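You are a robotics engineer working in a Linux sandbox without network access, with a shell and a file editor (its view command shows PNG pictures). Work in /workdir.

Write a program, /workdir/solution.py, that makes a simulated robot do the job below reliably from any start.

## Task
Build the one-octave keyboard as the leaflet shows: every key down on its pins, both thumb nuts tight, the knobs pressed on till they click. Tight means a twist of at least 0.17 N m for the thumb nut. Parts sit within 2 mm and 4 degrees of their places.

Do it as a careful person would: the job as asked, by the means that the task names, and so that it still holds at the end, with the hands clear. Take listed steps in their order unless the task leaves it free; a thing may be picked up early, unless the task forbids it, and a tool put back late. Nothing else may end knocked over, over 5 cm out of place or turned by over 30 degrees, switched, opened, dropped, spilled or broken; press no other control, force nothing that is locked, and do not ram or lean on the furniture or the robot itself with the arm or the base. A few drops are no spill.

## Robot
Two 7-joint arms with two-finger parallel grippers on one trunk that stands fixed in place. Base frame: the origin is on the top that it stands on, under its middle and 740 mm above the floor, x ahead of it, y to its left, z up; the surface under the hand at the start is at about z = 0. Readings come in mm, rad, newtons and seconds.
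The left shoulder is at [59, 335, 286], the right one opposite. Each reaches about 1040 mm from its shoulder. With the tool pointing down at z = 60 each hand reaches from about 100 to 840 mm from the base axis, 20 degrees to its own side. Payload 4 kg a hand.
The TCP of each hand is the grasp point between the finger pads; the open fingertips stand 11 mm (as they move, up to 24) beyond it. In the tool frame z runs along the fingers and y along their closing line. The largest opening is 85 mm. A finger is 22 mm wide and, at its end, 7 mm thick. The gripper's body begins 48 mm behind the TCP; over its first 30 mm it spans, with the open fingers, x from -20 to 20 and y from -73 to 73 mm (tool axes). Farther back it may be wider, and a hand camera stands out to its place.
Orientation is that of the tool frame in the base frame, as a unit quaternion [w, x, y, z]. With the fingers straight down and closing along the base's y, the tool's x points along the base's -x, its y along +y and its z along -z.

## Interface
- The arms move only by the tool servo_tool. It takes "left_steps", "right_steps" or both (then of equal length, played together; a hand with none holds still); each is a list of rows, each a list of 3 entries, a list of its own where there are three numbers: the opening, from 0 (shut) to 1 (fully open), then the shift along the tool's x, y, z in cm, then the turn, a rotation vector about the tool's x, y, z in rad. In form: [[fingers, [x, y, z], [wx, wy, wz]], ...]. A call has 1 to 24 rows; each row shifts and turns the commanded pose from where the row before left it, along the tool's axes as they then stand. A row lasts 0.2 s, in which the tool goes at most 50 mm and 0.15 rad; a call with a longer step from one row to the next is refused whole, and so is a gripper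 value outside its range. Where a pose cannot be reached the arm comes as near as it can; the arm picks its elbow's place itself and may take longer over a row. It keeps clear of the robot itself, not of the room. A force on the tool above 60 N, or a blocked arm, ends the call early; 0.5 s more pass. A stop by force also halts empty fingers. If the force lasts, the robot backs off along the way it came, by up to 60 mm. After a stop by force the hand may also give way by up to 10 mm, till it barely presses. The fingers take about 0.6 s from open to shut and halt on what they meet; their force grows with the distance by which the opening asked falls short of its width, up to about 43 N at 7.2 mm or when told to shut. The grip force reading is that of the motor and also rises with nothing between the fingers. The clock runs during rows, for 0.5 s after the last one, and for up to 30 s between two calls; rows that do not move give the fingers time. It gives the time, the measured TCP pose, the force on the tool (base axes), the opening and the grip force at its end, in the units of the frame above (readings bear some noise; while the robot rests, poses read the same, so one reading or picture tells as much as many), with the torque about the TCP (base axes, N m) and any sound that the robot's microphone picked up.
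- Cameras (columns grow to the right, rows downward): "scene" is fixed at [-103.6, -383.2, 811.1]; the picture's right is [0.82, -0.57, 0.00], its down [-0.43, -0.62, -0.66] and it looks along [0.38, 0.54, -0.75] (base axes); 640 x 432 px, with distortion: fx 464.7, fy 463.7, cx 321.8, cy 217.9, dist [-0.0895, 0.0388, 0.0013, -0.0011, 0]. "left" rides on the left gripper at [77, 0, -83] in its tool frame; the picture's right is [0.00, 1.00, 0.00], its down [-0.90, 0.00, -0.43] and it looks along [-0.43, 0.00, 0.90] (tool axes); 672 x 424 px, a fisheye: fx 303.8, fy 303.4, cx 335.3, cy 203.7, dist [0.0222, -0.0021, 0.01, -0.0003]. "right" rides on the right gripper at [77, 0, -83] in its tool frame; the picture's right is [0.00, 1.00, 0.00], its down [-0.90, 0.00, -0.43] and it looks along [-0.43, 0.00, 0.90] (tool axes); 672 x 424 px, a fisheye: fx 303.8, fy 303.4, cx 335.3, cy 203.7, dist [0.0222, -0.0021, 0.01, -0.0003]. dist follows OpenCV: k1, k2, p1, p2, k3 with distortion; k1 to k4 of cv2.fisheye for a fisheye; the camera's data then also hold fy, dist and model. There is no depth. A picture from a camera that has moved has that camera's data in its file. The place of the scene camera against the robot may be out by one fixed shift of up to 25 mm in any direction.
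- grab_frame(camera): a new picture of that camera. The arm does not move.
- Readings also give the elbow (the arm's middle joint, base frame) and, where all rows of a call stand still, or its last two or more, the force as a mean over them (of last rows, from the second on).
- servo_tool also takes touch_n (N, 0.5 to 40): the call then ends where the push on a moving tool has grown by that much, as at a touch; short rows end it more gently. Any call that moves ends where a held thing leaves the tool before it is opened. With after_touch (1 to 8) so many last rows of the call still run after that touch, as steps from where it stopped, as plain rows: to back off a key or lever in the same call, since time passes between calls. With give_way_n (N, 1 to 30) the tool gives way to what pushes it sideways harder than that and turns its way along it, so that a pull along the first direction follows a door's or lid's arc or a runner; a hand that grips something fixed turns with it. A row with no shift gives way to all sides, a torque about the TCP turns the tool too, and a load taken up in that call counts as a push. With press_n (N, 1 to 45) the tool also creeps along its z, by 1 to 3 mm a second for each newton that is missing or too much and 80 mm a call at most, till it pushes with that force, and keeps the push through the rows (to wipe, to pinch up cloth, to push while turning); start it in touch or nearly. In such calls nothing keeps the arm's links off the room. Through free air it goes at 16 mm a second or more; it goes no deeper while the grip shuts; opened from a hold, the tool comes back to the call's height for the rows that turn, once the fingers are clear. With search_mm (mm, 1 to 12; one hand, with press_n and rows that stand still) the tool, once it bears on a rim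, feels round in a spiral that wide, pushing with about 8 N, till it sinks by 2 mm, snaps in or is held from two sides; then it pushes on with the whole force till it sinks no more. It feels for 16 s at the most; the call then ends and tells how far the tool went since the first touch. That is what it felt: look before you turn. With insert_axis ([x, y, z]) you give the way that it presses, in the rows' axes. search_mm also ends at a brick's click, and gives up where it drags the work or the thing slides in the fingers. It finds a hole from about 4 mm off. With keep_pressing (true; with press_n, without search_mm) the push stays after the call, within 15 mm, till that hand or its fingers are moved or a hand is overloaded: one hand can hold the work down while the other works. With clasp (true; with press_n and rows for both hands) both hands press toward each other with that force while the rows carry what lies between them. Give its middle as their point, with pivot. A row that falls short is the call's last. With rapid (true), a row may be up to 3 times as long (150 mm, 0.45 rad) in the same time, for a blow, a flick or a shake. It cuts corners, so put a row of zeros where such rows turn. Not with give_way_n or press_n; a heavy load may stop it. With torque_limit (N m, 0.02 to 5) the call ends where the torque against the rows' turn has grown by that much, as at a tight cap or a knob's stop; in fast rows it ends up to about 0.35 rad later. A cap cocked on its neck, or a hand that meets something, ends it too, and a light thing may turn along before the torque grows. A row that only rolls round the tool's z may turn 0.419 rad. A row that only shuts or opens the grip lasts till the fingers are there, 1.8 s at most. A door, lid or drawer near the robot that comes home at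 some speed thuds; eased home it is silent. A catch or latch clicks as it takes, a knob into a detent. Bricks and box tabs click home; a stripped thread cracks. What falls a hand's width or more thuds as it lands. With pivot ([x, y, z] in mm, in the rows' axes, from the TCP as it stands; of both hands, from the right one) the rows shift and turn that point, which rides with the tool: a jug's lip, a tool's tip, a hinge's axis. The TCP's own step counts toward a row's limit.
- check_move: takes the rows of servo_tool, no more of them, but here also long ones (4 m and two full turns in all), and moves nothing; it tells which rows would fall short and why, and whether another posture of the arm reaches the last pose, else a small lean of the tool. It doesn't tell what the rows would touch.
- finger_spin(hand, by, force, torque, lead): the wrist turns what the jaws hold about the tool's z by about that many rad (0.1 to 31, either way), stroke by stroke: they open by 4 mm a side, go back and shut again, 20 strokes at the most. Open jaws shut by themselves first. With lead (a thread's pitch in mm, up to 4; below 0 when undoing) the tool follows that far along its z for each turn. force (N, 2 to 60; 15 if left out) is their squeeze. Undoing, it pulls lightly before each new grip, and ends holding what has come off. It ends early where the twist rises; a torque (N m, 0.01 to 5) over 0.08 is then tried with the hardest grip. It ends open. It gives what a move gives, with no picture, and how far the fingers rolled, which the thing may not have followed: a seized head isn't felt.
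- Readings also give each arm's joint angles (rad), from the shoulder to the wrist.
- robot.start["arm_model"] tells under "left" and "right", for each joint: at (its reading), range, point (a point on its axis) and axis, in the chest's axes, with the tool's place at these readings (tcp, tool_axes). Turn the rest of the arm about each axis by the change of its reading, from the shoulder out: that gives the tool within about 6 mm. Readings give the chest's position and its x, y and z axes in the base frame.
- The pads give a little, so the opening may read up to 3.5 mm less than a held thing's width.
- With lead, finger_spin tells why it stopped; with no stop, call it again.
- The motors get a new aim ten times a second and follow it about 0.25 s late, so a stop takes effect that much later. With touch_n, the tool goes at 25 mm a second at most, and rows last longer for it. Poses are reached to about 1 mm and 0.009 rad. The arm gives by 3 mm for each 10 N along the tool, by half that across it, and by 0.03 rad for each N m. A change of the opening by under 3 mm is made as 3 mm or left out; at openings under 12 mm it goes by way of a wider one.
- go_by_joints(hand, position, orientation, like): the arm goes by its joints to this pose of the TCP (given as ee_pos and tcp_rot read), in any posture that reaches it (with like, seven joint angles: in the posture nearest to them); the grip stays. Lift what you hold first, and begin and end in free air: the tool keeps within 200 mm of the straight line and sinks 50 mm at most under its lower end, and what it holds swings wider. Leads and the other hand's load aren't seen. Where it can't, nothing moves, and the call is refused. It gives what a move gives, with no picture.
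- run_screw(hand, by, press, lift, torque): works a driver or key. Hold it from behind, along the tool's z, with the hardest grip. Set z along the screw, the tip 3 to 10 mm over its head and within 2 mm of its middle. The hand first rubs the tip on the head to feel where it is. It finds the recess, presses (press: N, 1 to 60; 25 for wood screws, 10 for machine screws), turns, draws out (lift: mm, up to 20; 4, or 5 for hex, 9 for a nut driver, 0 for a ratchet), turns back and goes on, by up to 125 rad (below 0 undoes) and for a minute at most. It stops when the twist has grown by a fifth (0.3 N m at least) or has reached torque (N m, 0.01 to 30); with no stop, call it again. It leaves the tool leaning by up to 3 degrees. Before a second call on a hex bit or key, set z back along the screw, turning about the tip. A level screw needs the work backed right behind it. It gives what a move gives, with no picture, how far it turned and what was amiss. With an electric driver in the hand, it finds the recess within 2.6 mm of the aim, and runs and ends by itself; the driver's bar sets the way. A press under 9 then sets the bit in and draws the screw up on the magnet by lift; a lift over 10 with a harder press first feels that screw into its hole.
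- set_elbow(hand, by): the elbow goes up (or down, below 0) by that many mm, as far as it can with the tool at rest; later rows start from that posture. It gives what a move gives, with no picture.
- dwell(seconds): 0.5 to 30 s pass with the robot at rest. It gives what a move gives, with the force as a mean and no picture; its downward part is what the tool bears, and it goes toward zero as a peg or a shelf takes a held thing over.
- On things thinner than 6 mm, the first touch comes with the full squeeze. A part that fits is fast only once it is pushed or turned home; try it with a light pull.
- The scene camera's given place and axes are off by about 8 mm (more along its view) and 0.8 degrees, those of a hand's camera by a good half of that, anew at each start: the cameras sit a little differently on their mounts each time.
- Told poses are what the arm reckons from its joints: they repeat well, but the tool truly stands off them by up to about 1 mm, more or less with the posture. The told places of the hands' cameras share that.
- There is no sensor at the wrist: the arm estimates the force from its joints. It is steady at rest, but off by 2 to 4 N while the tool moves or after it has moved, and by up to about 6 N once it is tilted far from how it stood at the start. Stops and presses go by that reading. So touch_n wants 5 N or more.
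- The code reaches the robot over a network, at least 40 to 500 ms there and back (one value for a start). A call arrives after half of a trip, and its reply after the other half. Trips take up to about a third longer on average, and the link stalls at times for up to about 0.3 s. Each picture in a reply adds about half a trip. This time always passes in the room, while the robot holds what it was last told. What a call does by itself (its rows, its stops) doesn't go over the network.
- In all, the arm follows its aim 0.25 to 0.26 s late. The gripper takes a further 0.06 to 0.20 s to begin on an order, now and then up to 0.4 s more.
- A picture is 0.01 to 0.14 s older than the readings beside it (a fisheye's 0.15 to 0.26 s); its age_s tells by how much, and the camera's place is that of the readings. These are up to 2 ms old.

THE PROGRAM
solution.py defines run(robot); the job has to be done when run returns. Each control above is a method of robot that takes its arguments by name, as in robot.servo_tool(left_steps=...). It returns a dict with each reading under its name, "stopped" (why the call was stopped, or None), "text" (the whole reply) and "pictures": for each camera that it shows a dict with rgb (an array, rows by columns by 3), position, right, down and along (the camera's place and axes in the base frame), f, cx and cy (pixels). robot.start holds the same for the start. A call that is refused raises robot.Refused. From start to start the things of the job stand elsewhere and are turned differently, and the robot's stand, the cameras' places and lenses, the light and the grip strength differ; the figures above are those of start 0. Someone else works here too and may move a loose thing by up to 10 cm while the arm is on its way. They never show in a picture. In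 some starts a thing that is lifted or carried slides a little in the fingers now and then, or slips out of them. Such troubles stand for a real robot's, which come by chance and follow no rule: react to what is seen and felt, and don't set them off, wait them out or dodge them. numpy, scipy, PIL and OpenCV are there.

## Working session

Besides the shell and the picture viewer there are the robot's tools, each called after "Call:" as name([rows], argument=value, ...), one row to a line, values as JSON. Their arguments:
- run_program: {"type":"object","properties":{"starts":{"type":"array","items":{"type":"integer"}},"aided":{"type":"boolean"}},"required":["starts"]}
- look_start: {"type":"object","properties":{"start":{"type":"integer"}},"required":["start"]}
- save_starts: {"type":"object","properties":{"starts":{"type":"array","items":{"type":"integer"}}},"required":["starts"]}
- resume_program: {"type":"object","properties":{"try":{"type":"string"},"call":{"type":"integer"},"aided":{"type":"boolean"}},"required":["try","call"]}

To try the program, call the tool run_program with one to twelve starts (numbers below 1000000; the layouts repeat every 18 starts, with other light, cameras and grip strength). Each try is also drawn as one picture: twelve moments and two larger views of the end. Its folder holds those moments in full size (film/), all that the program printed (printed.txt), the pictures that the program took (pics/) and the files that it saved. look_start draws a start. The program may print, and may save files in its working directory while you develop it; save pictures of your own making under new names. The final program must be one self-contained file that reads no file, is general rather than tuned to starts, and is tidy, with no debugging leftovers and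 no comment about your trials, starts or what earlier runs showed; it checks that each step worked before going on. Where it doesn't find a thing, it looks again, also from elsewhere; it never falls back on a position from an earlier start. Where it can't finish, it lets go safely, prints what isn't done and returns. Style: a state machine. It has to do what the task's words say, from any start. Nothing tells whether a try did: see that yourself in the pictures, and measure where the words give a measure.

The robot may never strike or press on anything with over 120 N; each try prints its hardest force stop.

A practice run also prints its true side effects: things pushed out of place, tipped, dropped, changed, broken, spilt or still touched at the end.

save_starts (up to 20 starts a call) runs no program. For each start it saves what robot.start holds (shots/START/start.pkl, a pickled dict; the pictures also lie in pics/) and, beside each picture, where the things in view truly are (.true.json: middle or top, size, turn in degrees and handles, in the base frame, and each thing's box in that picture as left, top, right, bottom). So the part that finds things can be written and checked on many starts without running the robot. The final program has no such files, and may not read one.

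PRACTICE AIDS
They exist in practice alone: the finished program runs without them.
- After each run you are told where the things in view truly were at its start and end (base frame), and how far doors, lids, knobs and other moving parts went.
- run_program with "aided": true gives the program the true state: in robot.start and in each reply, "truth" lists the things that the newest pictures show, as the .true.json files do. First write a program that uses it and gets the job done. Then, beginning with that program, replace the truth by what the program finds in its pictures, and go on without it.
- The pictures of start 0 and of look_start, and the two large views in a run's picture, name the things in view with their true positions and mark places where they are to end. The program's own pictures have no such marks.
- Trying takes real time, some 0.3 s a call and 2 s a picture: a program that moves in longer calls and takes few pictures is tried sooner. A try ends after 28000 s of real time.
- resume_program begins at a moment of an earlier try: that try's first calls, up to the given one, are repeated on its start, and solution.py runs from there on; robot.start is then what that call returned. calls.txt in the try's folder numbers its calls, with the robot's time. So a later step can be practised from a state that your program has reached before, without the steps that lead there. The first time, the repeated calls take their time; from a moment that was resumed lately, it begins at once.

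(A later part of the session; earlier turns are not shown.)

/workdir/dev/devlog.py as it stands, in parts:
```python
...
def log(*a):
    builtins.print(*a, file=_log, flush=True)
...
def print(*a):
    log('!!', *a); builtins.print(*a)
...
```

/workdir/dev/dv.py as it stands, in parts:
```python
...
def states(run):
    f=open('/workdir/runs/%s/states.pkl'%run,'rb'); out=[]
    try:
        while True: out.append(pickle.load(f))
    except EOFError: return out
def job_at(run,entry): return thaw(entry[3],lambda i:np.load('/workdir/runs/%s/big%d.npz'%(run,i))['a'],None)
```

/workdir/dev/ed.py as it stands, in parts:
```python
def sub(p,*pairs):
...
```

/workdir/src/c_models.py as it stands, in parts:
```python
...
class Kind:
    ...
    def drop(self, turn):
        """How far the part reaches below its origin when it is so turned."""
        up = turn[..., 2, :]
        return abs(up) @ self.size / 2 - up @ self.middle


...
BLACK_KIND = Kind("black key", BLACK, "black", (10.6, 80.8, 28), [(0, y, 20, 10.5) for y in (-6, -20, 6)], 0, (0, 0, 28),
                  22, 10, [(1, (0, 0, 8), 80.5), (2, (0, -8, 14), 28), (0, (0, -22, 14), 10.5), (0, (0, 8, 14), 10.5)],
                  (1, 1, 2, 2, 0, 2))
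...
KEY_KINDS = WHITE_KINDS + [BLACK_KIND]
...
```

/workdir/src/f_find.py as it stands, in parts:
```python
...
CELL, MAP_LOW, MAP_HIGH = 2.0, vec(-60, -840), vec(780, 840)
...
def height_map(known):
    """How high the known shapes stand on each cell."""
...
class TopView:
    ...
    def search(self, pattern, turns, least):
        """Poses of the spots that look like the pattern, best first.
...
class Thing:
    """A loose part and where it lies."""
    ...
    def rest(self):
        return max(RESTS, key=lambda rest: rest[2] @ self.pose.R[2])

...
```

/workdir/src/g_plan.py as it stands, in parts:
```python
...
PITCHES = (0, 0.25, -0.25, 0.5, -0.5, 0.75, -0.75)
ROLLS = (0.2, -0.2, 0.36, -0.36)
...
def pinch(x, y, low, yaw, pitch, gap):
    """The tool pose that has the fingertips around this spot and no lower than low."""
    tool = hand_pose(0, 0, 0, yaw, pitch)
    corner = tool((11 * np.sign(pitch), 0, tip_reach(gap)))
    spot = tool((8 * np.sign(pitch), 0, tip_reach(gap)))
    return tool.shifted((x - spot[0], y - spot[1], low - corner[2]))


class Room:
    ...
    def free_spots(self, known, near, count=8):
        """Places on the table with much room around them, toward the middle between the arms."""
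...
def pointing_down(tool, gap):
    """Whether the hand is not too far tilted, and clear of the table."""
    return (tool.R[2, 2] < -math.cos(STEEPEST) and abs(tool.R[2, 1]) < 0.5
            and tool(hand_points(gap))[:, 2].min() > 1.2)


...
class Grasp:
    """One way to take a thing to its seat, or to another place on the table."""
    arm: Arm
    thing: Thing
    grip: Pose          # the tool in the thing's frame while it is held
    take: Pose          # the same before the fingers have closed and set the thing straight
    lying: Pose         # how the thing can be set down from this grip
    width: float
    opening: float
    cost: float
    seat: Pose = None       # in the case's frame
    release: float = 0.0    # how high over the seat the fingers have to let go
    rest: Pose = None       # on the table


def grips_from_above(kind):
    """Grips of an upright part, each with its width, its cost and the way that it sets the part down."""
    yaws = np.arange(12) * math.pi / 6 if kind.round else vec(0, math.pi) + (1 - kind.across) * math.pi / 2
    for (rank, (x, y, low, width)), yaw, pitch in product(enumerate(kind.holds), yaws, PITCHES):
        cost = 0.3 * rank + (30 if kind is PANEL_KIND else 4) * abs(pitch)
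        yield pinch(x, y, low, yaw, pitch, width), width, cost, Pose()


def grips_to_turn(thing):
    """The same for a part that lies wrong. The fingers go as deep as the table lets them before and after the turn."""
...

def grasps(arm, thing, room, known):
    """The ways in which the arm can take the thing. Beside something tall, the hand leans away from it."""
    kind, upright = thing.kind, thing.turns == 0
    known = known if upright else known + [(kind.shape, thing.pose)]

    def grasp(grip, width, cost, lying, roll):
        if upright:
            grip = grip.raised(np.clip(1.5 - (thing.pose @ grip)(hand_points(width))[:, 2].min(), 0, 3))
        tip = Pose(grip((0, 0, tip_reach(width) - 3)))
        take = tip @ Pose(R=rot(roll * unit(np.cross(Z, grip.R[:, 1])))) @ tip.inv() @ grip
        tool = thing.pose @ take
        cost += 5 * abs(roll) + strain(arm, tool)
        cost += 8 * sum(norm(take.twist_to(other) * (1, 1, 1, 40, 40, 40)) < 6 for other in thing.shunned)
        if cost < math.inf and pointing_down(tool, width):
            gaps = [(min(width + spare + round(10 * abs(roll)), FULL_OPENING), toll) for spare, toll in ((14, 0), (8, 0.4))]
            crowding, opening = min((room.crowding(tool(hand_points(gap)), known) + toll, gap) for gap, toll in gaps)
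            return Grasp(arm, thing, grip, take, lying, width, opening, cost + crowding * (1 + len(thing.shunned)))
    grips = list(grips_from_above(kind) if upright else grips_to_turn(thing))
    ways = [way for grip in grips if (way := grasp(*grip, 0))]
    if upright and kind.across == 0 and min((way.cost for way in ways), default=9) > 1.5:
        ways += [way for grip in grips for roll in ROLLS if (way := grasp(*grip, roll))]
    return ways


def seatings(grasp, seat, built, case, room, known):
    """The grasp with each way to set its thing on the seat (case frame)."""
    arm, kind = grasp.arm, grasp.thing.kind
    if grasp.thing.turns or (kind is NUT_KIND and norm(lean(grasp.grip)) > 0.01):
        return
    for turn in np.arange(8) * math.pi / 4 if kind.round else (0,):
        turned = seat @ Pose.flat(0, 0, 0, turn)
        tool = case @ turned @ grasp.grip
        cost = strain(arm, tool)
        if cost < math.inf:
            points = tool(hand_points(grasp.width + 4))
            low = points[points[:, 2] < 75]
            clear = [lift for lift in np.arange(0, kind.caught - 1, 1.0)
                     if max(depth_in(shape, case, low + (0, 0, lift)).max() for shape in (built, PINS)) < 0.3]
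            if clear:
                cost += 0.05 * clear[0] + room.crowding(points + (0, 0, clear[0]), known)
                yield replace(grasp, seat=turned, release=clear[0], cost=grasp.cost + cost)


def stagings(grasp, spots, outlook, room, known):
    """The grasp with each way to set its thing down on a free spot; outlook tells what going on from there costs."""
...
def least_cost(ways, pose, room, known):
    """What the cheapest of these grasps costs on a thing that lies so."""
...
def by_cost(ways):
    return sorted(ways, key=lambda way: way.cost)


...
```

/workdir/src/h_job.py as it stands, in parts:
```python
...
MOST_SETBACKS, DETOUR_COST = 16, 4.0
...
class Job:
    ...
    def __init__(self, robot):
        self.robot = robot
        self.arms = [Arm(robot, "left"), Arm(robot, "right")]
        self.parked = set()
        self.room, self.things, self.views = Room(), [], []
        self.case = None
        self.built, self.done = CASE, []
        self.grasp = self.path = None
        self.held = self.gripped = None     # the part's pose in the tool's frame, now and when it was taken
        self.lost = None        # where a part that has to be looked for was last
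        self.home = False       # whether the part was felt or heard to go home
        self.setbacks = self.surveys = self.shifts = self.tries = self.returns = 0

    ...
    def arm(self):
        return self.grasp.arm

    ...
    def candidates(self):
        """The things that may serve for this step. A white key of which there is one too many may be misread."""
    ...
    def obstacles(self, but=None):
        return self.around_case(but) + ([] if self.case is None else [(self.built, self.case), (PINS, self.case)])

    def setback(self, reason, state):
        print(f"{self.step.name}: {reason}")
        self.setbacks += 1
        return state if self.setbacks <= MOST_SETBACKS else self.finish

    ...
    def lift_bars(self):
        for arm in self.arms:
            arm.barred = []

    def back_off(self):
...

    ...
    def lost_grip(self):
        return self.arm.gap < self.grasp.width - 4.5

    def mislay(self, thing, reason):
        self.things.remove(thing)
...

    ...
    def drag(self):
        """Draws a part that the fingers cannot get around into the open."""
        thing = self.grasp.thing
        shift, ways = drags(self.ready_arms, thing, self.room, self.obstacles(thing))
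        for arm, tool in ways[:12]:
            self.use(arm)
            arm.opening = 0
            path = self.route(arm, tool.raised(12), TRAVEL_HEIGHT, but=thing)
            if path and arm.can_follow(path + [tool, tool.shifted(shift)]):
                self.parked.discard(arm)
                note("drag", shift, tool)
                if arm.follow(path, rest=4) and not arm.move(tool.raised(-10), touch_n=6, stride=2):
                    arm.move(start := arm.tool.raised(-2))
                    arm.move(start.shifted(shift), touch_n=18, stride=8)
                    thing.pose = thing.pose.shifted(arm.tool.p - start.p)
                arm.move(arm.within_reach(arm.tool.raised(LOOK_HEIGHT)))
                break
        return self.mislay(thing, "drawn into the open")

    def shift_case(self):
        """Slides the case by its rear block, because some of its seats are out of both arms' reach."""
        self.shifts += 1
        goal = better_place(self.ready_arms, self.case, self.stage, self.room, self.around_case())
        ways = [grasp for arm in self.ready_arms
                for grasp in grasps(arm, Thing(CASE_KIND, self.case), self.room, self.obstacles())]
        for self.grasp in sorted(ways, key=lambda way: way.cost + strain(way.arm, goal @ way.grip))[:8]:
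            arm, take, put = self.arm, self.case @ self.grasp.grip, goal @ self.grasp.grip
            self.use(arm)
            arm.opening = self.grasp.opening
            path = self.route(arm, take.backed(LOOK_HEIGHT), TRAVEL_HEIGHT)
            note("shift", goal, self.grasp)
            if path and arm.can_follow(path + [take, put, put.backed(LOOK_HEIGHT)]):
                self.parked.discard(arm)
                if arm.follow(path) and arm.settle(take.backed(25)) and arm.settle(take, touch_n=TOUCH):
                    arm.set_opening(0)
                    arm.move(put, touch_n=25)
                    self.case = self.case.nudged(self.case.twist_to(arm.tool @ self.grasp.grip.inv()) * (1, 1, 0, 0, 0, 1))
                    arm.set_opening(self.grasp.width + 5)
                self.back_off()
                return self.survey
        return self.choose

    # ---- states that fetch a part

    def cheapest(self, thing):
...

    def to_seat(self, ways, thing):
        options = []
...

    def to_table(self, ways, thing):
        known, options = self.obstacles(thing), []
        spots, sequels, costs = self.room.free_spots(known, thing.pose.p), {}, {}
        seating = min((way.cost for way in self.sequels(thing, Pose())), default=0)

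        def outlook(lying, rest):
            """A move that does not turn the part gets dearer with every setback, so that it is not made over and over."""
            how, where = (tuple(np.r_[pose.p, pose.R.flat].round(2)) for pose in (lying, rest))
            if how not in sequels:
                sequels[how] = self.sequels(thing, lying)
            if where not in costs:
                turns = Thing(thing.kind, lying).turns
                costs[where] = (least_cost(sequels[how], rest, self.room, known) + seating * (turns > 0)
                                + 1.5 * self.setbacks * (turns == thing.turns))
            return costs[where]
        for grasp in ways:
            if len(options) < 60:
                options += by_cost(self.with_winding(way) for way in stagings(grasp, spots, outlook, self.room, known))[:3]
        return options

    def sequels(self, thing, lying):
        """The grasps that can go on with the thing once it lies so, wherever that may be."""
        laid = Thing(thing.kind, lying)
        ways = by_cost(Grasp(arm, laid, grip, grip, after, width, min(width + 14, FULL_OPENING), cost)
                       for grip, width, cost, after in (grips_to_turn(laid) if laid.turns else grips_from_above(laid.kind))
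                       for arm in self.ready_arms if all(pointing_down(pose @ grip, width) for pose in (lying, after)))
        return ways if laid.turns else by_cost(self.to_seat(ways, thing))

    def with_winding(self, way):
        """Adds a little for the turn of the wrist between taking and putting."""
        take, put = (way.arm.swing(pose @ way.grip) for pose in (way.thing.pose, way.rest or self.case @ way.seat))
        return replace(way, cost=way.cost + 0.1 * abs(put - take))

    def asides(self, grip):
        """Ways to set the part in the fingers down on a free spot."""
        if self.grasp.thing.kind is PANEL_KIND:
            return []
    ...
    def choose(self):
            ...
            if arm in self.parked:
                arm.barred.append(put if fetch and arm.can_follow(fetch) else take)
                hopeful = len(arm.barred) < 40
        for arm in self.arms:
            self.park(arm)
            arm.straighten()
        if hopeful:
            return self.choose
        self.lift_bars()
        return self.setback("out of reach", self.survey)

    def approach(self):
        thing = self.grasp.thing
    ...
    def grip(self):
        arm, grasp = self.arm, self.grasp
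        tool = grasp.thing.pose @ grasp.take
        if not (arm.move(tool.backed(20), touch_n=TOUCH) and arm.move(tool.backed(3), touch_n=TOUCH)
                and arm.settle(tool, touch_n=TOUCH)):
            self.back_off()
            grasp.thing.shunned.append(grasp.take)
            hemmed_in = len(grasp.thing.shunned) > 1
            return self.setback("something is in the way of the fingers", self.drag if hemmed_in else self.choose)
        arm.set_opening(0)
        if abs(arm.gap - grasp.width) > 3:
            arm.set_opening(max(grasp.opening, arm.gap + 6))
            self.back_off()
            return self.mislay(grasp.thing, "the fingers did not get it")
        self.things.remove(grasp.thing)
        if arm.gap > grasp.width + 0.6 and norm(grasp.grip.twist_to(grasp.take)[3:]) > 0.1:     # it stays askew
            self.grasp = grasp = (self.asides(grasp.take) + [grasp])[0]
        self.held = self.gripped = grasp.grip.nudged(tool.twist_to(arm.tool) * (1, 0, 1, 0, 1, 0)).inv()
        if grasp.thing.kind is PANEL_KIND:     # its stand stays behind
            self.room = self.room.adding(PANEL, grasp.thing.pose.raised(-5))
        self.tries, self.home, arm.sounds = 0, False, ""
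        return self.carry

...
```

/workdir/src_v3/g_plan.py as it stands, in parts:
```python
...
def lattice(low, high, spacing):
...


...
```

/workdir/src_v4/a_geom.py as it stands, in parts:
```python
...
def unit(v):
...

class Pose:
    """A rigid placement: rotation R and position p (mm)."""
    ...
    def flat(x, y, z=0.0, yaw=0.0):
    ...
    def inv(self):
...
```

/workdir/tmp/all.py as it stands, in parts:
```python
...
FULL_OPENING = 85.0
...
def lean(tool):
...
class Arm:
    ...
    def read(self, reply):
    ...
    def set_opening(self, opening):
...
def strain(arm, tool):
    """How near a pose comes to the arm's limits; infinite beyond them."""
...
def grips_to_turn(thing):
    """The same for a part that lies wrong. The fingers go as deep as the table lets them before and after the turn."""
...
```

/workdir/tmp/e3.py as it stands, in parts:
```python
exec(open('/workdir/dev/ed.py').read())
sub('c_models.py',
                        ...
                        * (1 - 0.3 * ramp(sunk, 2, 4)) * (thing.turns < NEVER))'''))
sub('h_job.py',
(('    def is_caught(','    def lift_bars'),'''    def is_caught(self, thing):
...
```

View /workdir/tmp/a.png

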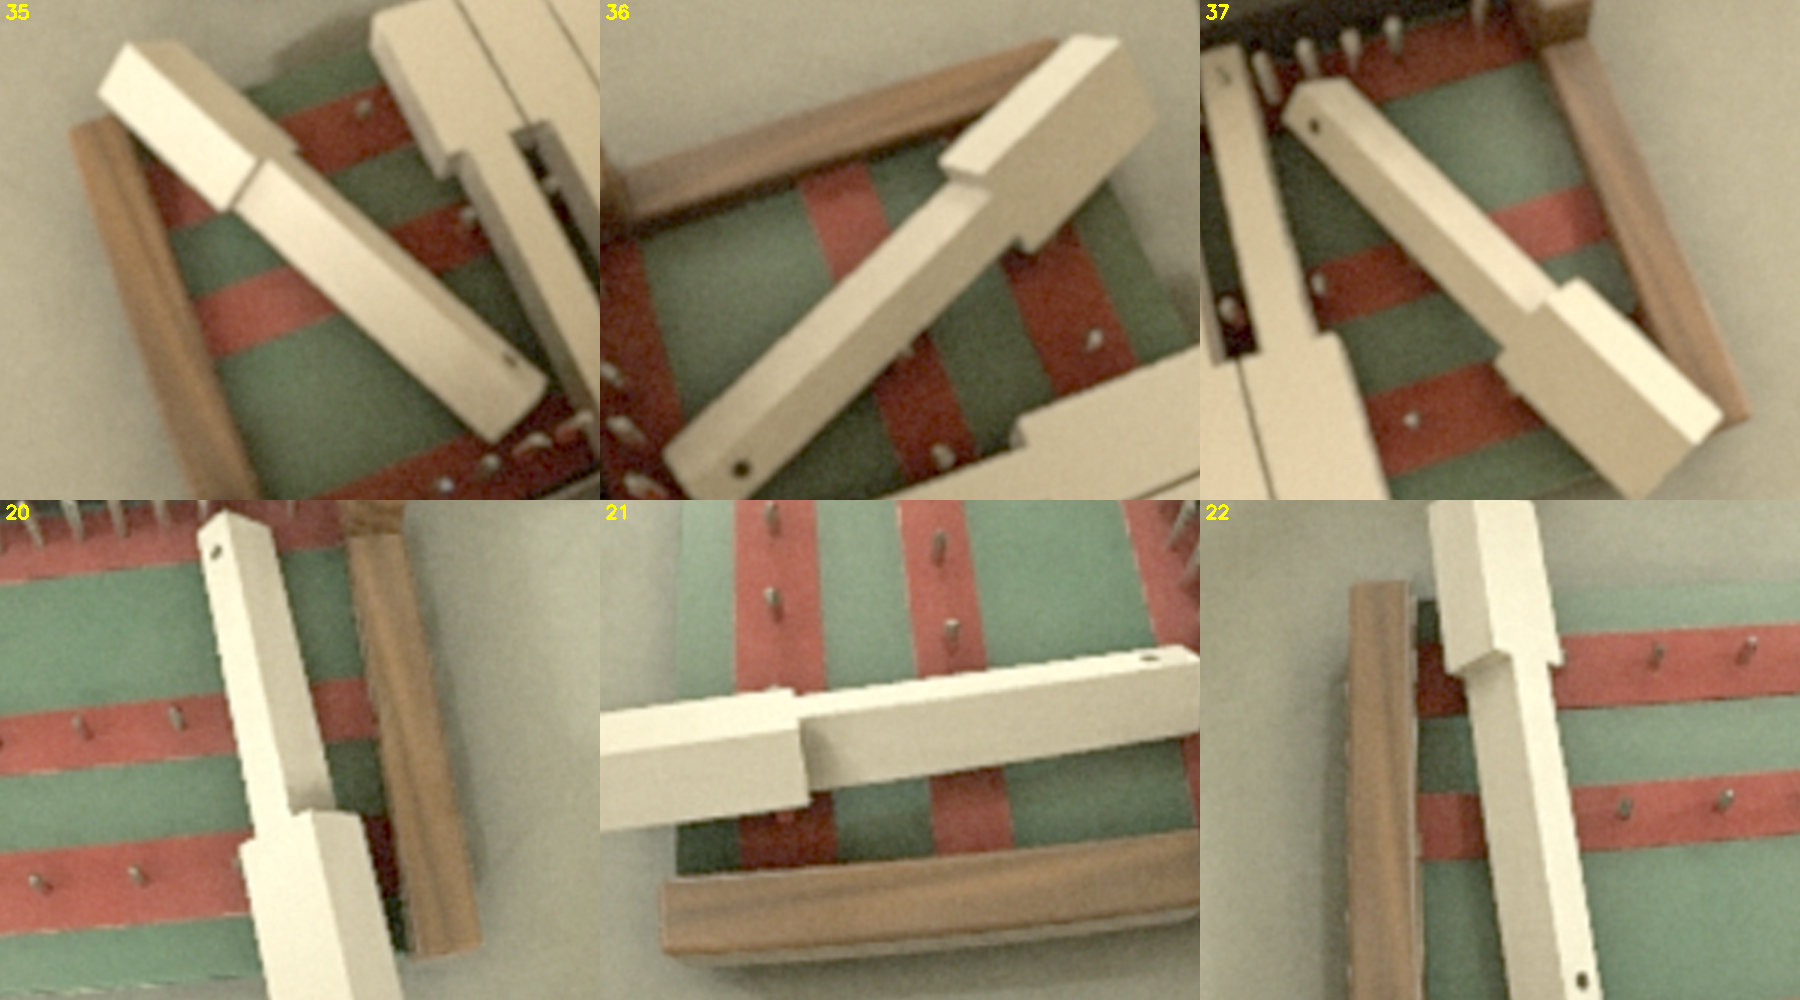

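```bash
cd /workdir && cat > tmp/r1.py <<'EOF'
exec(open('/workdir/tmp/ff.py').read().split("if __name__")[0])
run='019_start13'
S=[a for a in states(run) if a[2]=='choose']
job=job_at(run,S[-3])
th=job.candidates()[0]; print(th.pose.p,th.pose.R[2],th.turns,th.pose.yaw)
ways=job.cheapest(th)
for i,w in enumerate(ways):
    if Thing(th.kind,w.lying).turns==0: print(i,w.arm.side,w.grip.p,w.width,round(w.cost,2),'strain',strain(w.arm,th.pose@w.take), lean(th.pose@w.take))
print([ (g[1],round(g[2],2),Thing(th.kind,g[3]).turns) for g in grips_to_turn(th)])
for w in ways:
    if Thing(th.kind,w.lying).turns==0:
        print([(round(o.cost,1),o.rest.p) for o in job.to_table([w],th)])
print([(t.kind.name,t.pose.p) for t in job.things])
h=job.room.heights; im=np.clip(h*4,0,255).astype(np.uint8); im=cv2.cvtColor(im,cv2.COLOR_GRAY2BGR); k=height_map(job.obstacles()); im[k>0]=(0,0,255)
cv2.imwrite('tmp/a.png',im); print(im.shape,MAP_LOW,CELL)
EOF
python tmp/r1.py
```

```text
[406.101 272.101   5.3  ] [1. 0. 0.] 1 -2.3561944901923453
20 left [13.603  0.    18.195] 80.5 6.99 strain 0.0 [ 0.     0.524 -0.   ]
38 left [13.603  0.    18.195] 80.5 7.72 strain 0.0 [ 0.    -0.524  0.   ]
84 left [12.895  0.    18.903] 80.5 15.87 strain 0.0 [ 0.     1.047 -0.   ]
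[(80.5, np.float64(8.1), 1), (80.5, np.float64(7.99), 1), (80.5, np.float64(7.85), 1), (80.5, np.float64(7.68), 1), (80.5, np.float64(7.48), 1), (80.5, np.float64(7.24), 1), (80.5, np.float64(6.97), 1), (80.5, np.float64(6.68), 1), (80.5, np.float64(6.39), 1), (80.5, np.float64(6.68), 1), (80.5, np.float64(6.97), 1), (80.5, np.float64(7.24), 1), (80.5, np.float64(7.48), 1), (80.5, np.float64(7.68), 1), (80.5, np.float64(7.85), 1), (80.5, np.float64(7.99), 1), (80.5, np.float64(8.1), 1), (80.5, np.float64(8.1), 1), (80.5, np.float64(7.99), 1), (80.5, np.float64(7.85), 1), (80.5, np.float64(7.68), 1), (80.5, np.float64(7.48), 1), (80.5, np.float64(7.24), 1), (80.5, np.float64(6.97), 1), (80.5, np.float64(6.68), 1), (80.5, np.float64(6.39), 1), (80.5, np.float64(6.68), 1), (80.5, np.float64(6.97), 1), (80.5, np.float64(7.24), 1), (80.5, np.float64(7.48), 1), (80.5, np.float64(7.68), 1), (80.5, np.float64(7.85), 1), (80.5, np.float64(7.99), 1), (80.5, np.float64(8.1), 1), (80.5, np.float64(5.3), 0), (80.5, np.float64(5.1), 0), (80.5, np.float64(5.11), 0), (80.5, np.float64(5.05), 0), (80.5, np.float64(4.96), 0), (80.5, np.float64(4.85), 0), (80.5, np.float64(5.33), 0), (80.5, np.float64(5.83), 0), (80.5, np.float64(6.32), 0), (80.5, np.float64(6.82), 0), (80.5, np.float64(7.29), 0), (80.5, np.float64(7.71), 0), (80.5, np.float64(7.87), 0), (80.5, np.float64(7.93), 0), (80.5, np.float64(7.93), 0), (80.5, np.float64(7.87), 0), (80.5, np.float64(7.71), 0), (80.5, np.float64(7.29), 0), (80.5, np.float64(6.82), 0), (80.5, np.float64(6.32), 0), (80.5, np.float64(5.83), 0), (80.5, np.float64(5.33), 0), (80.5, np.float64(4.85), 0), (80.5, np.float64(4.96), 0), (80.5, np.float64(5.05), 0), (80.5, np.float64(5.11), 0), (80.5, np.float64(5.1), 0), (80.5, np.float64(5.3), 0), (28, np.float64(7.1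), 1), (28, np.float64(6.99), 1), (28, np.float64(6.85), 1), (28, np.float64(6.68), 1), (28, np.float64(6.48), 1), (28, np.float64(6.24), 1), (28, np.float64(5.97), 1), (28, np.float64(5.68), 1), (28, np.float64(5.39), 1), (28, np.float64(5.68), 1), (28, np.float64(5.97), 1), (28, np.float64(6.24), 1), (28, np.float64(6.48), 1), (28, np.float64(6.68), 1), (28, np.float64(6.85), 1), (28, np.float64(6.99), 1), (28, np.float64(7.1), 1), (28, np.float64(7.1), 1), (28, np.float64(6.99), 1), (28, np.float64(6.85), 1), (28, np.float64(6.68), 1), (28, np.float64(6.48), 1), (28, np.float64(6.24), 1), (28, np.float64(5.97), 1), (28, np.float64(5.68), 1), (28, np.float64(5.39), 1), (28, np.float64(5.68), 1), (28, np.float64(5.97), 1), (28, np.float64(6.24), 1), (28, np.float64(6.48), 1), (28, np.float64(6.68), 1), (28, np.float64(6.85), 1), (28, np.float64(6.99), 1), (28, np.float64(7.1), 1)]
[]
[(np.float64(8.1), array([416., 282.,   0.])), (np.float64(8.2), array([418., 202.,   0.])), (np.float64(8.4), array([290., 272.,   0.]))]
[(np.float64(16.2), array([416., 282.,   0.])), (np.float64(16.3), array([418., 202.,   0.])), (np.float64(16.4), array([416., 282.,   0.]))]
[('panel', array([479.959, -20.431,  17.532])), ('thumb nut', array([ 302.908, -230.016,   -0.484])), ('thumb nut', array([ 178.308, -158.684,    0.035])), ('knob', array([ 407.241, -236.962,    0.117])), ('knob', array([ 401.724, -297.07 ,    0.33 ])), ('knob', array([ 560.31 , -293.203,   -0.203])), ('black key', array([406.101, 272.101,   5.3  ]))]
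(840, 420, 3) [ -60. -840.] 2.0
```

View /workdir/runs/019_start13/film.png

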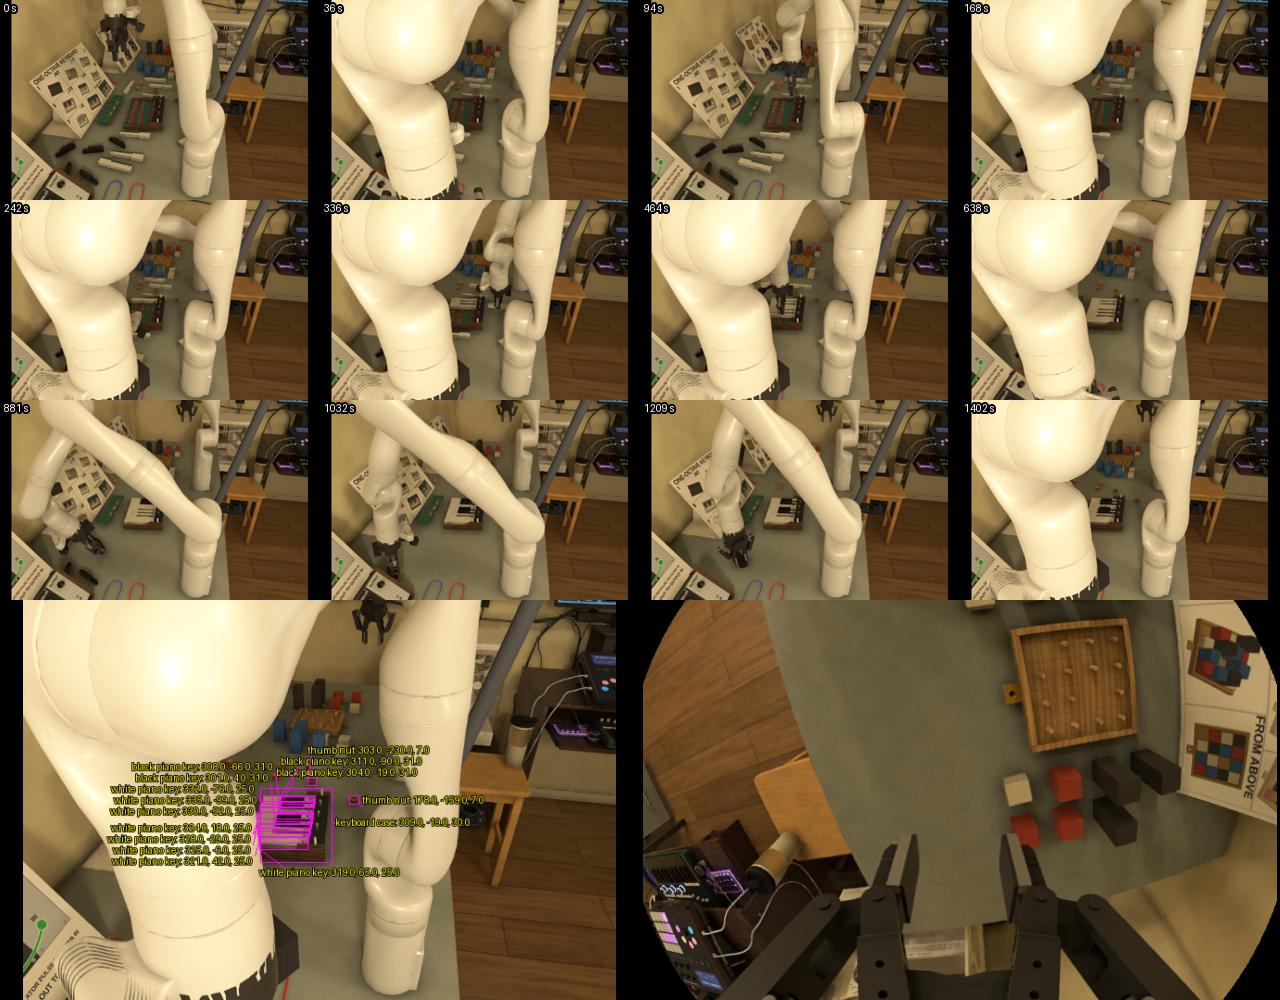

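```bash
cd /workdir && cat > tmp/r2.py <<'EOF'
import glob,re
for f in sorted(glob.glob('/workdir/runs/01[3-9]*/log.txt')):
    L=open(f).read().split('\n'); n=sum('== carry' in l for l in L); out=[]
    for i,l in enumerate(L):
        if l.startswith('!!') and 'slipped' in l and not any('HOOK' in x for x in L[i-9:i]):
            j=max(k for k in range(i) if L[k].startswith('== ') and 'dropped' not in L[k])
            ch=[x for x in L[:i] if '>> chosen' in x][-1]
            pos=re.search(r'<[a-z0-9 ]+ (\[[^]]*\])',ch).group(1)
            last=[x for x in L[j:i] if x.startswith('#')]
            se=[x for x in L[i:i+30] if '>> searched' in x]
            out.append('   %s | %s from %s at %s calls %d | %s'%(l[3:22],L[j][3:10],pos,re.findall(r't=\S+ (\[[^]]*\])',last[-2] if len(last)>1 else last[-1])[0],len(last),re.sub(' +',' ',se[0][13:]) if se else ''))
    print(f.split('/')[-2],n,end='; ')
    if out: print(); print('\n'.join(out))
EOF
python tmp/r2.py
```

```text
013_start0 4; 
   white key C: it sli | carry ( from [ 286.47 -229.63    1.58] at [270.8, 119.3, 122.6] calls 5 |  <white key0 [281.42 129.29 23.21] yaw -64.5 up [0.09 0.2 0.98] m0.80> 0 True
   white key D: it sli | carry ( from [ 313.33 -128.93    0.63] at [275.0, -131.9, 123.3] calls 5 |  <white key1 [ 337.72 -202.04 15.7 ] yaw -7.1 up [-0. 0. -1.] m0.56> 2 False
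013_start1 3; 
   white key C: it sli | carry ( from [387.72 -84.22  -0.21] at [363.9, -33.0, 143.2] calls 5 |  <white key0 [382.96 -27.63 47.04] yaw 139.0 up [-0.96 -0.22 0.18] m0.63> 2 True
013_start10 19; 013_start11 16; 
   white key C': it sl | carry ( from [308.85 186.8   -0.33] at [324.0, 186.0, 94.0] calls 2 |  <white key3 [309.45 184.54 0.03] yaw -92.5 up [0.01 0. 1. ] m0.81> 0 False
013_start2 0; 013_start3 1; 
   white key C: it sli | carry ( from [ 322.26 -124.77    0.27] at [323.0, -108.2, 142.8] calls 5 |  <white key0 [ 322.4 -205.16 17.12] yaw -34.7 up [ 0.01 -0. -1. ] m0.62> 2 False
013_start4 0; 013_start5 0; 013_start6 20; 
   black key G#: it sl | carry ( from [572.12 303.34   0.62] at [438.4, 179.5, 203.9] calls 2 |  <black key [443.83 220.12 -0.17] yaw -130.9 up [0.01 0.01 1. ] m0.70> 0 False
013_start7 9; 
   white key C: it sli | carry ( from [ 401.87 -184.56    0.79] at [390.5, -132.5, 143.4] calls 5 |  <white key0 [ 391.8 -155.38 9.73] yaw 133.1 up [-1. -0.06 0.06] m0.62> 2 False
   white key D: it sli | carry ( from [317.85 218.91  -0.05] at [352.6, 133.7, 145.0] calls 5 |  <white key1 [369.66 91.45 46. ] yaw -105.6 up [1. 0.01 0.03] m0.50> 2 True
013_start8 10; 
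   white key C: it sli | carry ( from [ 384.91 -343.14    0.4 ] at [349.1, -208.4, 143.6] calls 5 |  <white key0 [ 333.29 -189.91 1.2 ] yaw -105.7 up [0.02 0. 1. ] m0.70> 0 False
   white key D: it sli | carry ( from [202.81 110.69   1.01] at [266.6, 18.6, 175.0] calls 5 |  <white key1 [297.49 15.91 40.49] yaw -92.8 up [ 0.98 0.21 -0. ] m0.52> 2 True
   black key C#: it sl | carry ( from [ 53.61 140.66   0.05] at [185.6, 73.6, 223.6] calls 5 |  <black key [200.16 106.76 5.65] yaw -86.9 up [1. 0. 0.05] m0.51> 1 False
   panel: it slipped f | carry ( from [439.25  24.88  17.47] at [404.1, -20.4, 113.3] calls 4 |  <panel [411.01 1.1 21.76] yaw -97.4 up [ 0.02 -0.21 -0.98] m0.76> 9 True
013_start9 0; 014_start12 19; 014_start13 19; 014_start14 19; 
   white key F: it sli | insert  from [ 338.23 -333.99    1.93] at [274.1, -13.4, 62.5] calls 4 |  <white key0 [276.66 -16.57 17.46] yaw -92.6 up [0.04 0. 1. ] m0.81> 0 True
014_start16 20; 014_start17 19; 014_start2 0; 014_start4 19; 014_start5 19; 014_start9 20; 015_start0 23; 015_start1 31; 015_start15 23; 015_start2 6; 015_start20 23; 
   white key C: it sli | carry ( from [ 377.81 -481.78    0.13] at [325.3, -464.9, 103.1] calls 2 |  <white key0 [ 320.55 -499.85 0.51] yaw 171.5 up [0. 0. 1.] m0.80> 0 False
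   white key E: it sli | carry ( from [ 144.67 -161.62    0.67] at [181.8, -161.6, 105.8] calls 2 |  <white key2 [ 151.66 -153.05 -0.79] yaw 151.4 up [ 0. -0. 1.] m0.70> 0 False
   white key C': it sl | carry ( from [375.68 -60.15  -0.06] at [326.5, -192.2, 103.8] calls 2 |  <white key3 [ 279.97 -186.3 10.49] yaw 45.6 up [-1. -0. -0.] m0.66> 2 False
015_start29 24; 
   white key A: it sli | carry ( from [350. 110.   0.] at [361.0, 120.0, 101.8] calls 2 |  <white key1 [358.74 116.32 0.47] yaw -45.6 up [0. 0. 1.] m0.72> 0 False
015_start3 14; 015_start7 35; 
   white key G: it sli | carry ( from [323.72 285.34  -0.98] at [338.5, 256.3, 103.0] calls 2 |  <white key1 [327.1 285.53 -0.05] yaw -81.1 up [-0. 0. 1.] m0.78> 0 False
   black key G#: it sl | carry ( from [332. 252.   0.] at [331.0, 140.2, 114.7] calls 2 |  <black key [334.86 171.13 -1.17] yaw -117.3 up [-0. -0. 1.] m0.64> 0 False
015_start8 23; 016_start0 0; 017_start0 6; 017_start15 33; 
   left thumb nut: it  | put_bac from [403.62  86.64  49.18] at [404.2, 88.2, 78.4] calls 8 |  <thumb nut [434.52 192.63 45.78] yaw -137.6 up [ 0.05 -0.04 1. ] m0.67> 0 True
   left thumb nut: it  | put_bac from [434.52 192.63  45.78] at [436.3, 193.7, 87.6] calls 7 |  <thumb nut [433.83 199.03 49.19] yaw -139.2 up [-0.03 0.06 1. ] m0.69> 0 True
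   left thumb nut: it  | put_bac from [433.83 199.03  49.19] at [431.8, 201.1, 87.7] calls 7 |  <thumb nut [437.18 194.17 48.93] yaw 50.3 up [-0.01 0. 1. ] m0.69> 0 True
   left thumb nut: it  | put_bac from [437.18 194.17  48.93] at [434.1, 191.9, 29.7] calls 6 |  <thumb nut [402.6 90.61 49.11] yaw 169.8 up [-0. 0.03 1. ] m0.73> 0 True
   left thumb nut: it  | put_bac from [402.6   90.61  49.11] at [402.1, 92.2, 81.0] calls 8 |  <thumb nut [432.8 185.01 48.61] yaw 44.3 up [-0.03 0.04 1. ] m0.68> 0 True
017_start17 20; 017_start2 26; 
   white key E: it sli | carry ( from [ 143.87 -161.58    1.19] at [178.9, -151.9, 105.0] calls 2 |  <white key2 [ 152.52 -153.15 -0.73] yaw 119.1 up [-0. -0. 1.] m0.69> 0 False
   left thumb nut: it  | put_bac from [ 272.8  -426.86   46.98] at [272.4, -425.7, 74.5] calls 11 |  <thumb nut [ 403.27 -423.03 69.52] yaw 117.4 up [0.48 0.7 0.54] m0.15> 1 True
017_start20 8; 017_start22 25; 017_start29 38; 
   white key D: it sli | carry ( from [ 307.8  -176.08   -0.43] at [193.5, -60.9, 83.1] calls 2 |  <white key1 [196.8 -67.4 37.23] yaw 12.3 up [0.99 0.14 0.02] m0.52> 2 True
   white key F: it sli | carry ( from [ 312.06 -340.61    0.27] at [265.3, -279.6, 103.6] calls 2 |  <white key0 [ 300.22 -301.45 0.42] yaw -87.4 up [-0. -0. 1.] m0.82> 0 False
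017_start3 21; 018_start0 31; 018_start12 28; 018_start13 28; 018_start15 20; 018_start2 27; 
   white key A: it sli | carry ( from [ 310.91 -250.29    0.56] at [324.5, -236.6, 75.6] calls 2 |  <white key1 [ 321.39 -224.12 0.8 ] yaw -144.0 up [-0. 0. 1.] m0.74> 0 False
   black key F#: it sl | carry ( from [ 447.34 -234.71   -0.41] at [363.2, -295.0, 116.1] calls 2 |  <black key [ 391.9 -277.15 -0.74] yaw -103.0 up [ 0. -0. 1.] m0.68> 0 False
   panel: it slipped f | carry ( from [ 480.73 -406.52   16.31] at [481.3, -385.4, 116.7] calls 2 |  <panel [ 471.1 -404.56 17.05] yaw -87.4 up [-0. -0. 1.] m0.75> 0 False
   level knob: it slip | carry ( from [ 483.76 -590.78    0.53] at [485.3, -587.9, 87.2] calls 2 |  <knob [ 486.48 -586.94 -0.02] yaw -24.3 up [ 0. -0. 1.] m0.71> 0 False
018_start20 28; 
   black key A#: it sl | carry ( from [500.45 -42.77   0.11] at [317.1, -241.7, 114.5] calls 2 |  <black key [ 313.12 -237.55 -1.32] yaw 126.7 up [-0. -0. 1.] m0.51> 0 False
   black key A#: it sl | carry ( from [ 313.12 -237.55   -1.32] at [319.6, -231.2, 108.1] calls 2 |  <black key [ 313.39 -235.91 0.22] yaw 127.8 up [0. 0. 1.] m0.60> 0 False
   panel: it slipped f | carry ( from [ 471.23 -410.77   17.24] at [466.5, -384.1, 111.1] calls 2 |  <panel [ 462.29 -411.55 16.57] yaw -83.9 up [0.01 0.28 0.96] m0.69> 0 True
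018_start29 29; 
   white key F: it sli | carry ( from [ 312.69 -341.87   -0.65] at [270.3, -307.1, 103.5] calls 2 |  <white key0 [ 287.73 -297.64 16.93] yaw -79.2 up [-0. 0. -1.] m0.60> 2 False
018_start5 34; 018_start9 44; 019_start1 22; 
   black key G#: it sl | carry ( from [591.4  358.21   0.12] at [464.9, 360.0, 204.8] calls 2 |  <black key [494.68 358.51 0.43] yaw -105.8 up [-0. 0. 1.] m0.74> 0 False
   tone knob: it slipp | carry ( from [206.49 102.38   0.05] at [221.7, 100.2, 120.0] calls 2 |  <knob [207.45 101.45 0.3 ] yaw 12.9 up [0. 0. 1.] m0.71> 0 False
019_start11 20; 019_start12 7; 019_start13 36; 019_start20 7; 019_start29 29; 
   white key C': it sl | carry ( from [308.68 186.95   0.27] at [328.3, 109.8, 123.5] calls 2 |  <white key3 [312.7 125.07 0.06] yaw -77.1 up [-0. -0. 1.] m0.82> 0 False
   black key G#: it sl | carry ( from [200. 172.   0.] at [229.8, 96.4, 134.4] calls 2 |  <black key [229.32 123.56 6.16] yaw 66.5 up [-1. 0. -0.] m0.65> 1 False
   black key G#: it sl | carry ( from [229.32 123.56   6.16] at [128.6, 154.1, 51.1] calls 2 |  <black key [134.41 162.47 5.6 ] yaw 14.5 up [1. 0. 0.] m0.55> 1 False
   black key G#: it sl | carry ( from [252.  260.    5.3] at [326.7, 255.3, 51.3] calls 3 |  <black key [318.84 242.65 -0.45] yaw 42.5 up [-0. -0. 1.] m0.65> 0 False
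019_start3 21; 019_start7 20; 019_start8 20; 019_start9 26; 
```

```bash
cd /workdir && ls dev; cat dev/persist.py; cat dev/ed.py; cat dev/*resum* 2>/dev/null; head -3 runs/019_start20/calls.txt; nproc
```

```text
arm0.py
around.sh
base.py
brief.sh
build.sh
cam.py
devlog.py
dv.py
ed.py
exp1.py
exp2.py
exp_common.py
geo_fit.py
look.py
mkdrop.py
models_p.py
persist.py
resume.py
show.py
survey1.py
survey2.py
survey3.py
survey4.py
undef.py
world.py


# ---- dev only: freezing the job's state
import base64, io, pickle, zlib
def _named():
    g = globals(); d = {k: g[k] for k in 'Pose Thing Grasp Arm Room Job Shape CASE C_KEY D_KEY E_KEY TOP_KEY BLACK_KIND PANEL_KIND NUT_KIND KNOB_KIND CASE_KIND'.split()}
    d.update({s.name: s for s in STEPS}); return d
def freeze(job, bigs):
    names = {id(v): k for k, v in _named().items()}; f = io.BytesIO()
    class P(pickle.Pickler):
        def persistent_id(self, o):
            if id(o) in names: return ('g', names[id(o)])
            if o is job.robot: return ('robot', 0)
            if o is job.views: return ('views', 0)
            if o is job.built: return ('built', 0)
            if o is job.room:
                for i, b in enumerate(bigs):
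                    if b is o: break
                else:
                    i = len(bigs); bigs.append(o)
                    np.savez_compressed('big%d.npz' % i, a=o.heights.astype(np.uint16) if o is job.room else o[::10, ::10].astype(np.float16))
                return ('room' if o is job.room else 'table', i)
    P(f).dump(job); return f.getvalue()
def thaw(blob, big, robot):
    class U(pickle.Unpickler):
        def persistent_load(self, k):
            if k[0] == 'g': return _named()[k[1]]
            if k[0] == 'room': return Room(big(k[1]).astype(np.float32))
            if k[0] == 'table': return cv2.resize(big(k[1]).astype(np.float32), GROUND.shape[1::-1])
            return dict(robot=robot, views=[], built=CASE)[k[0]]
    job = U(io.BytesIO(blob)).load()
    for s in job.done: job.built = job.built.joined(s.kind.shape, s.seat.p)
    for a in job.arms: a.__dict__.setdefault('barred', [])
    job.__dict__.setdefault('returns', 0)
    return job
def sub(p,*pairs):
    p='/workdir/src/'+p; s=open(p).read()
    for a,b in pairs:
        if isinstance(a,tuple):
            i=s.index(a[0]); j=s.index(a[1],i) if a[1] else len(s); s=s[:i]+b+s[j:]
        else:
            assert s.count(a)==1,(p,a,s.count(a)); s=s.replace(a,b)
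    open(p,'w').write(s)
# usage: resume.py RUN CALL STATE [extra.py] -> builds solution.py that goes on from that state
import sys,subprocess; exec(open('/workdir/dev/dv.py').read())
run,call,name=sys.argv[1],int(sys.argv[2]),sys.argv[3]
e=[e for e in states(run) if e[0]<=call and e[2]==name][-1]; bigs={}
def big(i): bigs[i]=np.load('/workdir/runs/%s/big%d.npz'%(run,i))['a']; return bigs[i]
thaw(e[3],big,None)
open('/workdir/tmp/res.py','w').write('RESUME = %r\n'%base64.b64encode(zlib.compress(pickle.dumps((name,e[3],bigs)))))
subprocess.run(['/workdir/dev/build.sh','tmp/res.py']+sys.argv[4:]); print('resume at own call',e[0])
1 0.1 s check_move
2 3.2 s servo_tool
3 7.5 s go_by_joints
2
```

```bash
cd /workdir && cp -r src src_v5 && cat > tmp/e1.py <<'EOF'
exec(open('/workdir/dev/ed.py').read())
sub('g_plan.py',
('''    rest: Pose = None       # on the table

''','''    rest: Pose = None       # on the table

    @property
    def askew(self):
        return Thing(self.thing.kind, self.lying).propped

    @property
    def narrowest(self):
        """How far the fingers may close on the part; a key that is gripped askew may turn flat between them."""
        return BLACK_KIND.size[0] if self.askew else self.width

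'''),
('''def grasps(arm, thing, room, known):
''','''def grips_askew(thing):
    """The same for a key that lies on an edge. It is set down like that, and then falls onto a flat."""
    kind, across = thing.kind, unit(np.cross(Y, thing.pose.R[2]))
    rest = np.array([across, Y, np.cross(across, Y)])
    lying = Pose(Z * kind.drop(rest) - rest @ kind.middle * (1, 1, 0), rest)
    if kind in KEY_KINDS and Thing(kind, lying).propped:
        for (_, y, _, _), yaw, pitch in product(kind.holds, (-math.pi / 2, math.pi / 2), PITCHES):
            corners = lying(np.vstack([lattice(low, high, 999) for low, high in kind.shape.blocks if low[1] < y < high[1]]))
            left, right = corners[corners[:, 0].argmin()], corners[corners[:, 0].argmax()]
            width, low = round(right[0] - left[0], 1), max(min(left[2], right[2]) - 4, 2)
            yield lying.inv() @ pinch((left[0] + right[0]) / 2, y, low, yaw, pitch, width), width, 9 + 4 * abs(pitch), lying


def grasps(arm, thing, room, known):
'''),
('''        ways += [way for grip in grips for roll in ROLLS if (way := grasp(*grip, roll))]
    return ways
''','''        ways += [way for grip in grips for roll in ROLLS if (way := grasp(*grip, roll))]
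    return ways + [way for grip in grips_askew(thing) if thing.propped and (way := grasp(*grip, 0))]
'''),
('''    if grasp.thing.turns or (kind is''','''    if grasp.thing.turns or grasp.askew or (kind is'''),
)
sub('h_job.py',
('''        self.home = False       # whether''','''        self.cornered = None    # a part that the fingers cannot get around
        self.home = False       # whether'''),
('''        return self.arm.gap < self.grasp.width - 4.5''','''        return self.arm.gap < self.grasp.narrowest - 4.5'''),
('''        """Draws a part that the fingers cannot get around into the open."""
        thing = self.grasp.thing
''','''        """Draws a cornered part into the open."""
        thing = self.cornered
'''),
(('''    def to_table(self, ways, thing):''','''    def with_winding'''),'''    def to_table(self, ways, thing):
        """The ways to set the thing down elsewhere; the best few for each way that it can come to lie."""
        known, options = self.obstacles(thing), defaultdict(list)
        spots, sequels, costs = self.room.free_spots(known, thing.pose.p), {}, {}
        seating = min((way.cost for way in self.sequels(thing, Pose())), default=0)

        def outlook(lying, rest):
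            """A move that does not turn the part gets dearer with every setback, lest it be made over and over."""
            laid = Thing(thing.kind, lying)
            how, where = (tuple(np.r_[pose.p, pose.R.flat].round(2)) for pose in (lying, rest))
            if laid.propped:
                return seating + DETOUR_COST
            if how not in sequels:
                sequels[how] = self.sequels(thing, lying)
            if where not in costs:
                costs[where] = (least_cost(sequels[how], rest, self.room, known) + seating * (laid.turns > 0)
                                + 1.5 * self.setbacks * (laid.turns == thing.turns))
            return costs[where]
        for grasp in ways:
            alike = options[grasp.askew, Thing(thing.kind, grasp.lying).turns]
            if len(alike) < 45:
                alike += by_cost(map(self.with_winding, stagings(grasp, spots, outlook, self.room, known)))[:3]
        return sum(options.values(), [])

    def sequels(self, thing, lying):
        """The grasps that bring the thing nearer to its seat once it lies so, wherever that may be."""
        laid = Thing(thing.kind, lying)
        grips = grips_to_turn(laid) if laid.turns else grips_from_above(laid.kind)
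        ways = by_cost(Grasp(arm, laid, grip, grip, after, width, min(width + 14, FULL_OPENING), cost)
                       for grip, width, cost, after in grips for arm in self.ready_arms
                       if all(pointing_down(pose @ grip, width) for pose in (lying, after)))
        if laid.turns:
            return [way for way in ways if Thing(laid.kind, way.lying).turns < laid.turns]
        return by_cost(self.to_seat(ways, thing))

'''),
('''        self.lift_bars()
        return self.setback("out of reach", self.survey)
''','''        self.lift_bars()
        self.cornered = max(self.candidates(), key=lambda thing: thing.turns + thing.propped)
        return self.setback("out of reach", self.drag if self.setbacks % 2 else self.survey)
'''),
('''            grasp.thing.shunned.append(grasp.take)
            hemmed_in = len(grasp.thing.shunned) > 1
            return self.setback("something is in the way of the fingers", self.drag if hemmed_in else self.choose)
        arm.set_opening(0)
        if abs(arm.gap - grasp.width) > 3:
''','''            grasp.thing.shunned.append(grasp.take)
            self.cornered = grasp.thing
            return self.setback("something is in the way of the fingers",
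                                self.drag if len(grasp.thing.shunned) > 1 else self.choose)
        arm.set_opening(0)
        if not grasp.narrowest - 3 < arm.gap < grasp.width + 3:
'''),
('''        self.back_off()
        return self.setback("set down, to be gripped anew", self.choose)
''','''        self.back_off()
        if grasp.askew:
            return self.mislay(self.things[-1], "set down, to fall onto a flat")
        return self.setback("set down, to be gripped anew", self.choose)
'''),
)
EOF
python tmp/e1.py; head -20 src/a_geom.py; grep -n "def black_shape" -A22 src/c_models.py
```

```text
import math
import re
from dataclasses import dataclass, field, replace
from functools import cached_property, lru_cache
from itertools import product

import cv2
import numpy as np
from scipy.spatial.transform import Rotation

# ---------------------------------------------------------------- poses


def vec(*values):
    return np.array(values, float)


def rot(vector):
    return cv2.Rodrigues(np.asarray(vector, float))[0]

59:def black_shape():
60-    shape = Shape(2.0)
61-    body, ridge, end, front, rear, low, top = 5.3, 4.85, 40.4, -35.2, 17.7, 16, 28
62-    slope = unit(vec(0, low - top, front + end))
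63-    for way in (-1, 1):
64-        x, r, flank = way * body, way * ridge, unit(vec(way * (top - low), 0, body - ridge))
65-        shape.line((x, -end, 1), (x, end, 1), way * X, -Z)
66-        shape.line((x, rear, low), (x, end, low), way * X, Z)
67-        shape.line((r, front, top), (r, rear, top), flank, Z)
68-        shape.line((x, -end, 0), (x, -end, low), way * X, -Y)
69-        shape.line((x, end, 0), (x, end, low), way * X, Y)
70-        shape.line((x, -end, low), (r, front, top), flank, slope)
71-        shape.line((x, rear, low), (r, rear, top), flank, Y)
72-        shape.line((x, -end, low), (x, rear, low), way * X, flank, crease=False)
73-        shape.line((-body, way * end, 1), (body, way * end, 1), way * Y, -Z)
74-    shape.line((-body, end, low), (body, end, low), Y, Z)
75-    shape.line((-body, -end, low), (body, -end, low), -Y, slope)
76-    shape.line((-ridge, front, top), (ridge, front, top), slope, Z)
77-    shape.line((-ridge, rear, top), (ridge, rear, top), Y, Z)
78-    shape.block((-body, -end, 0), (body, end, low))
79-    shape.block((-ridge, front, 0), (ridge, rear, top))
80-    shape.ring(0, BLACK_HOLE, low, 1.8, hole=True, count=12)
81-    return shape
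```

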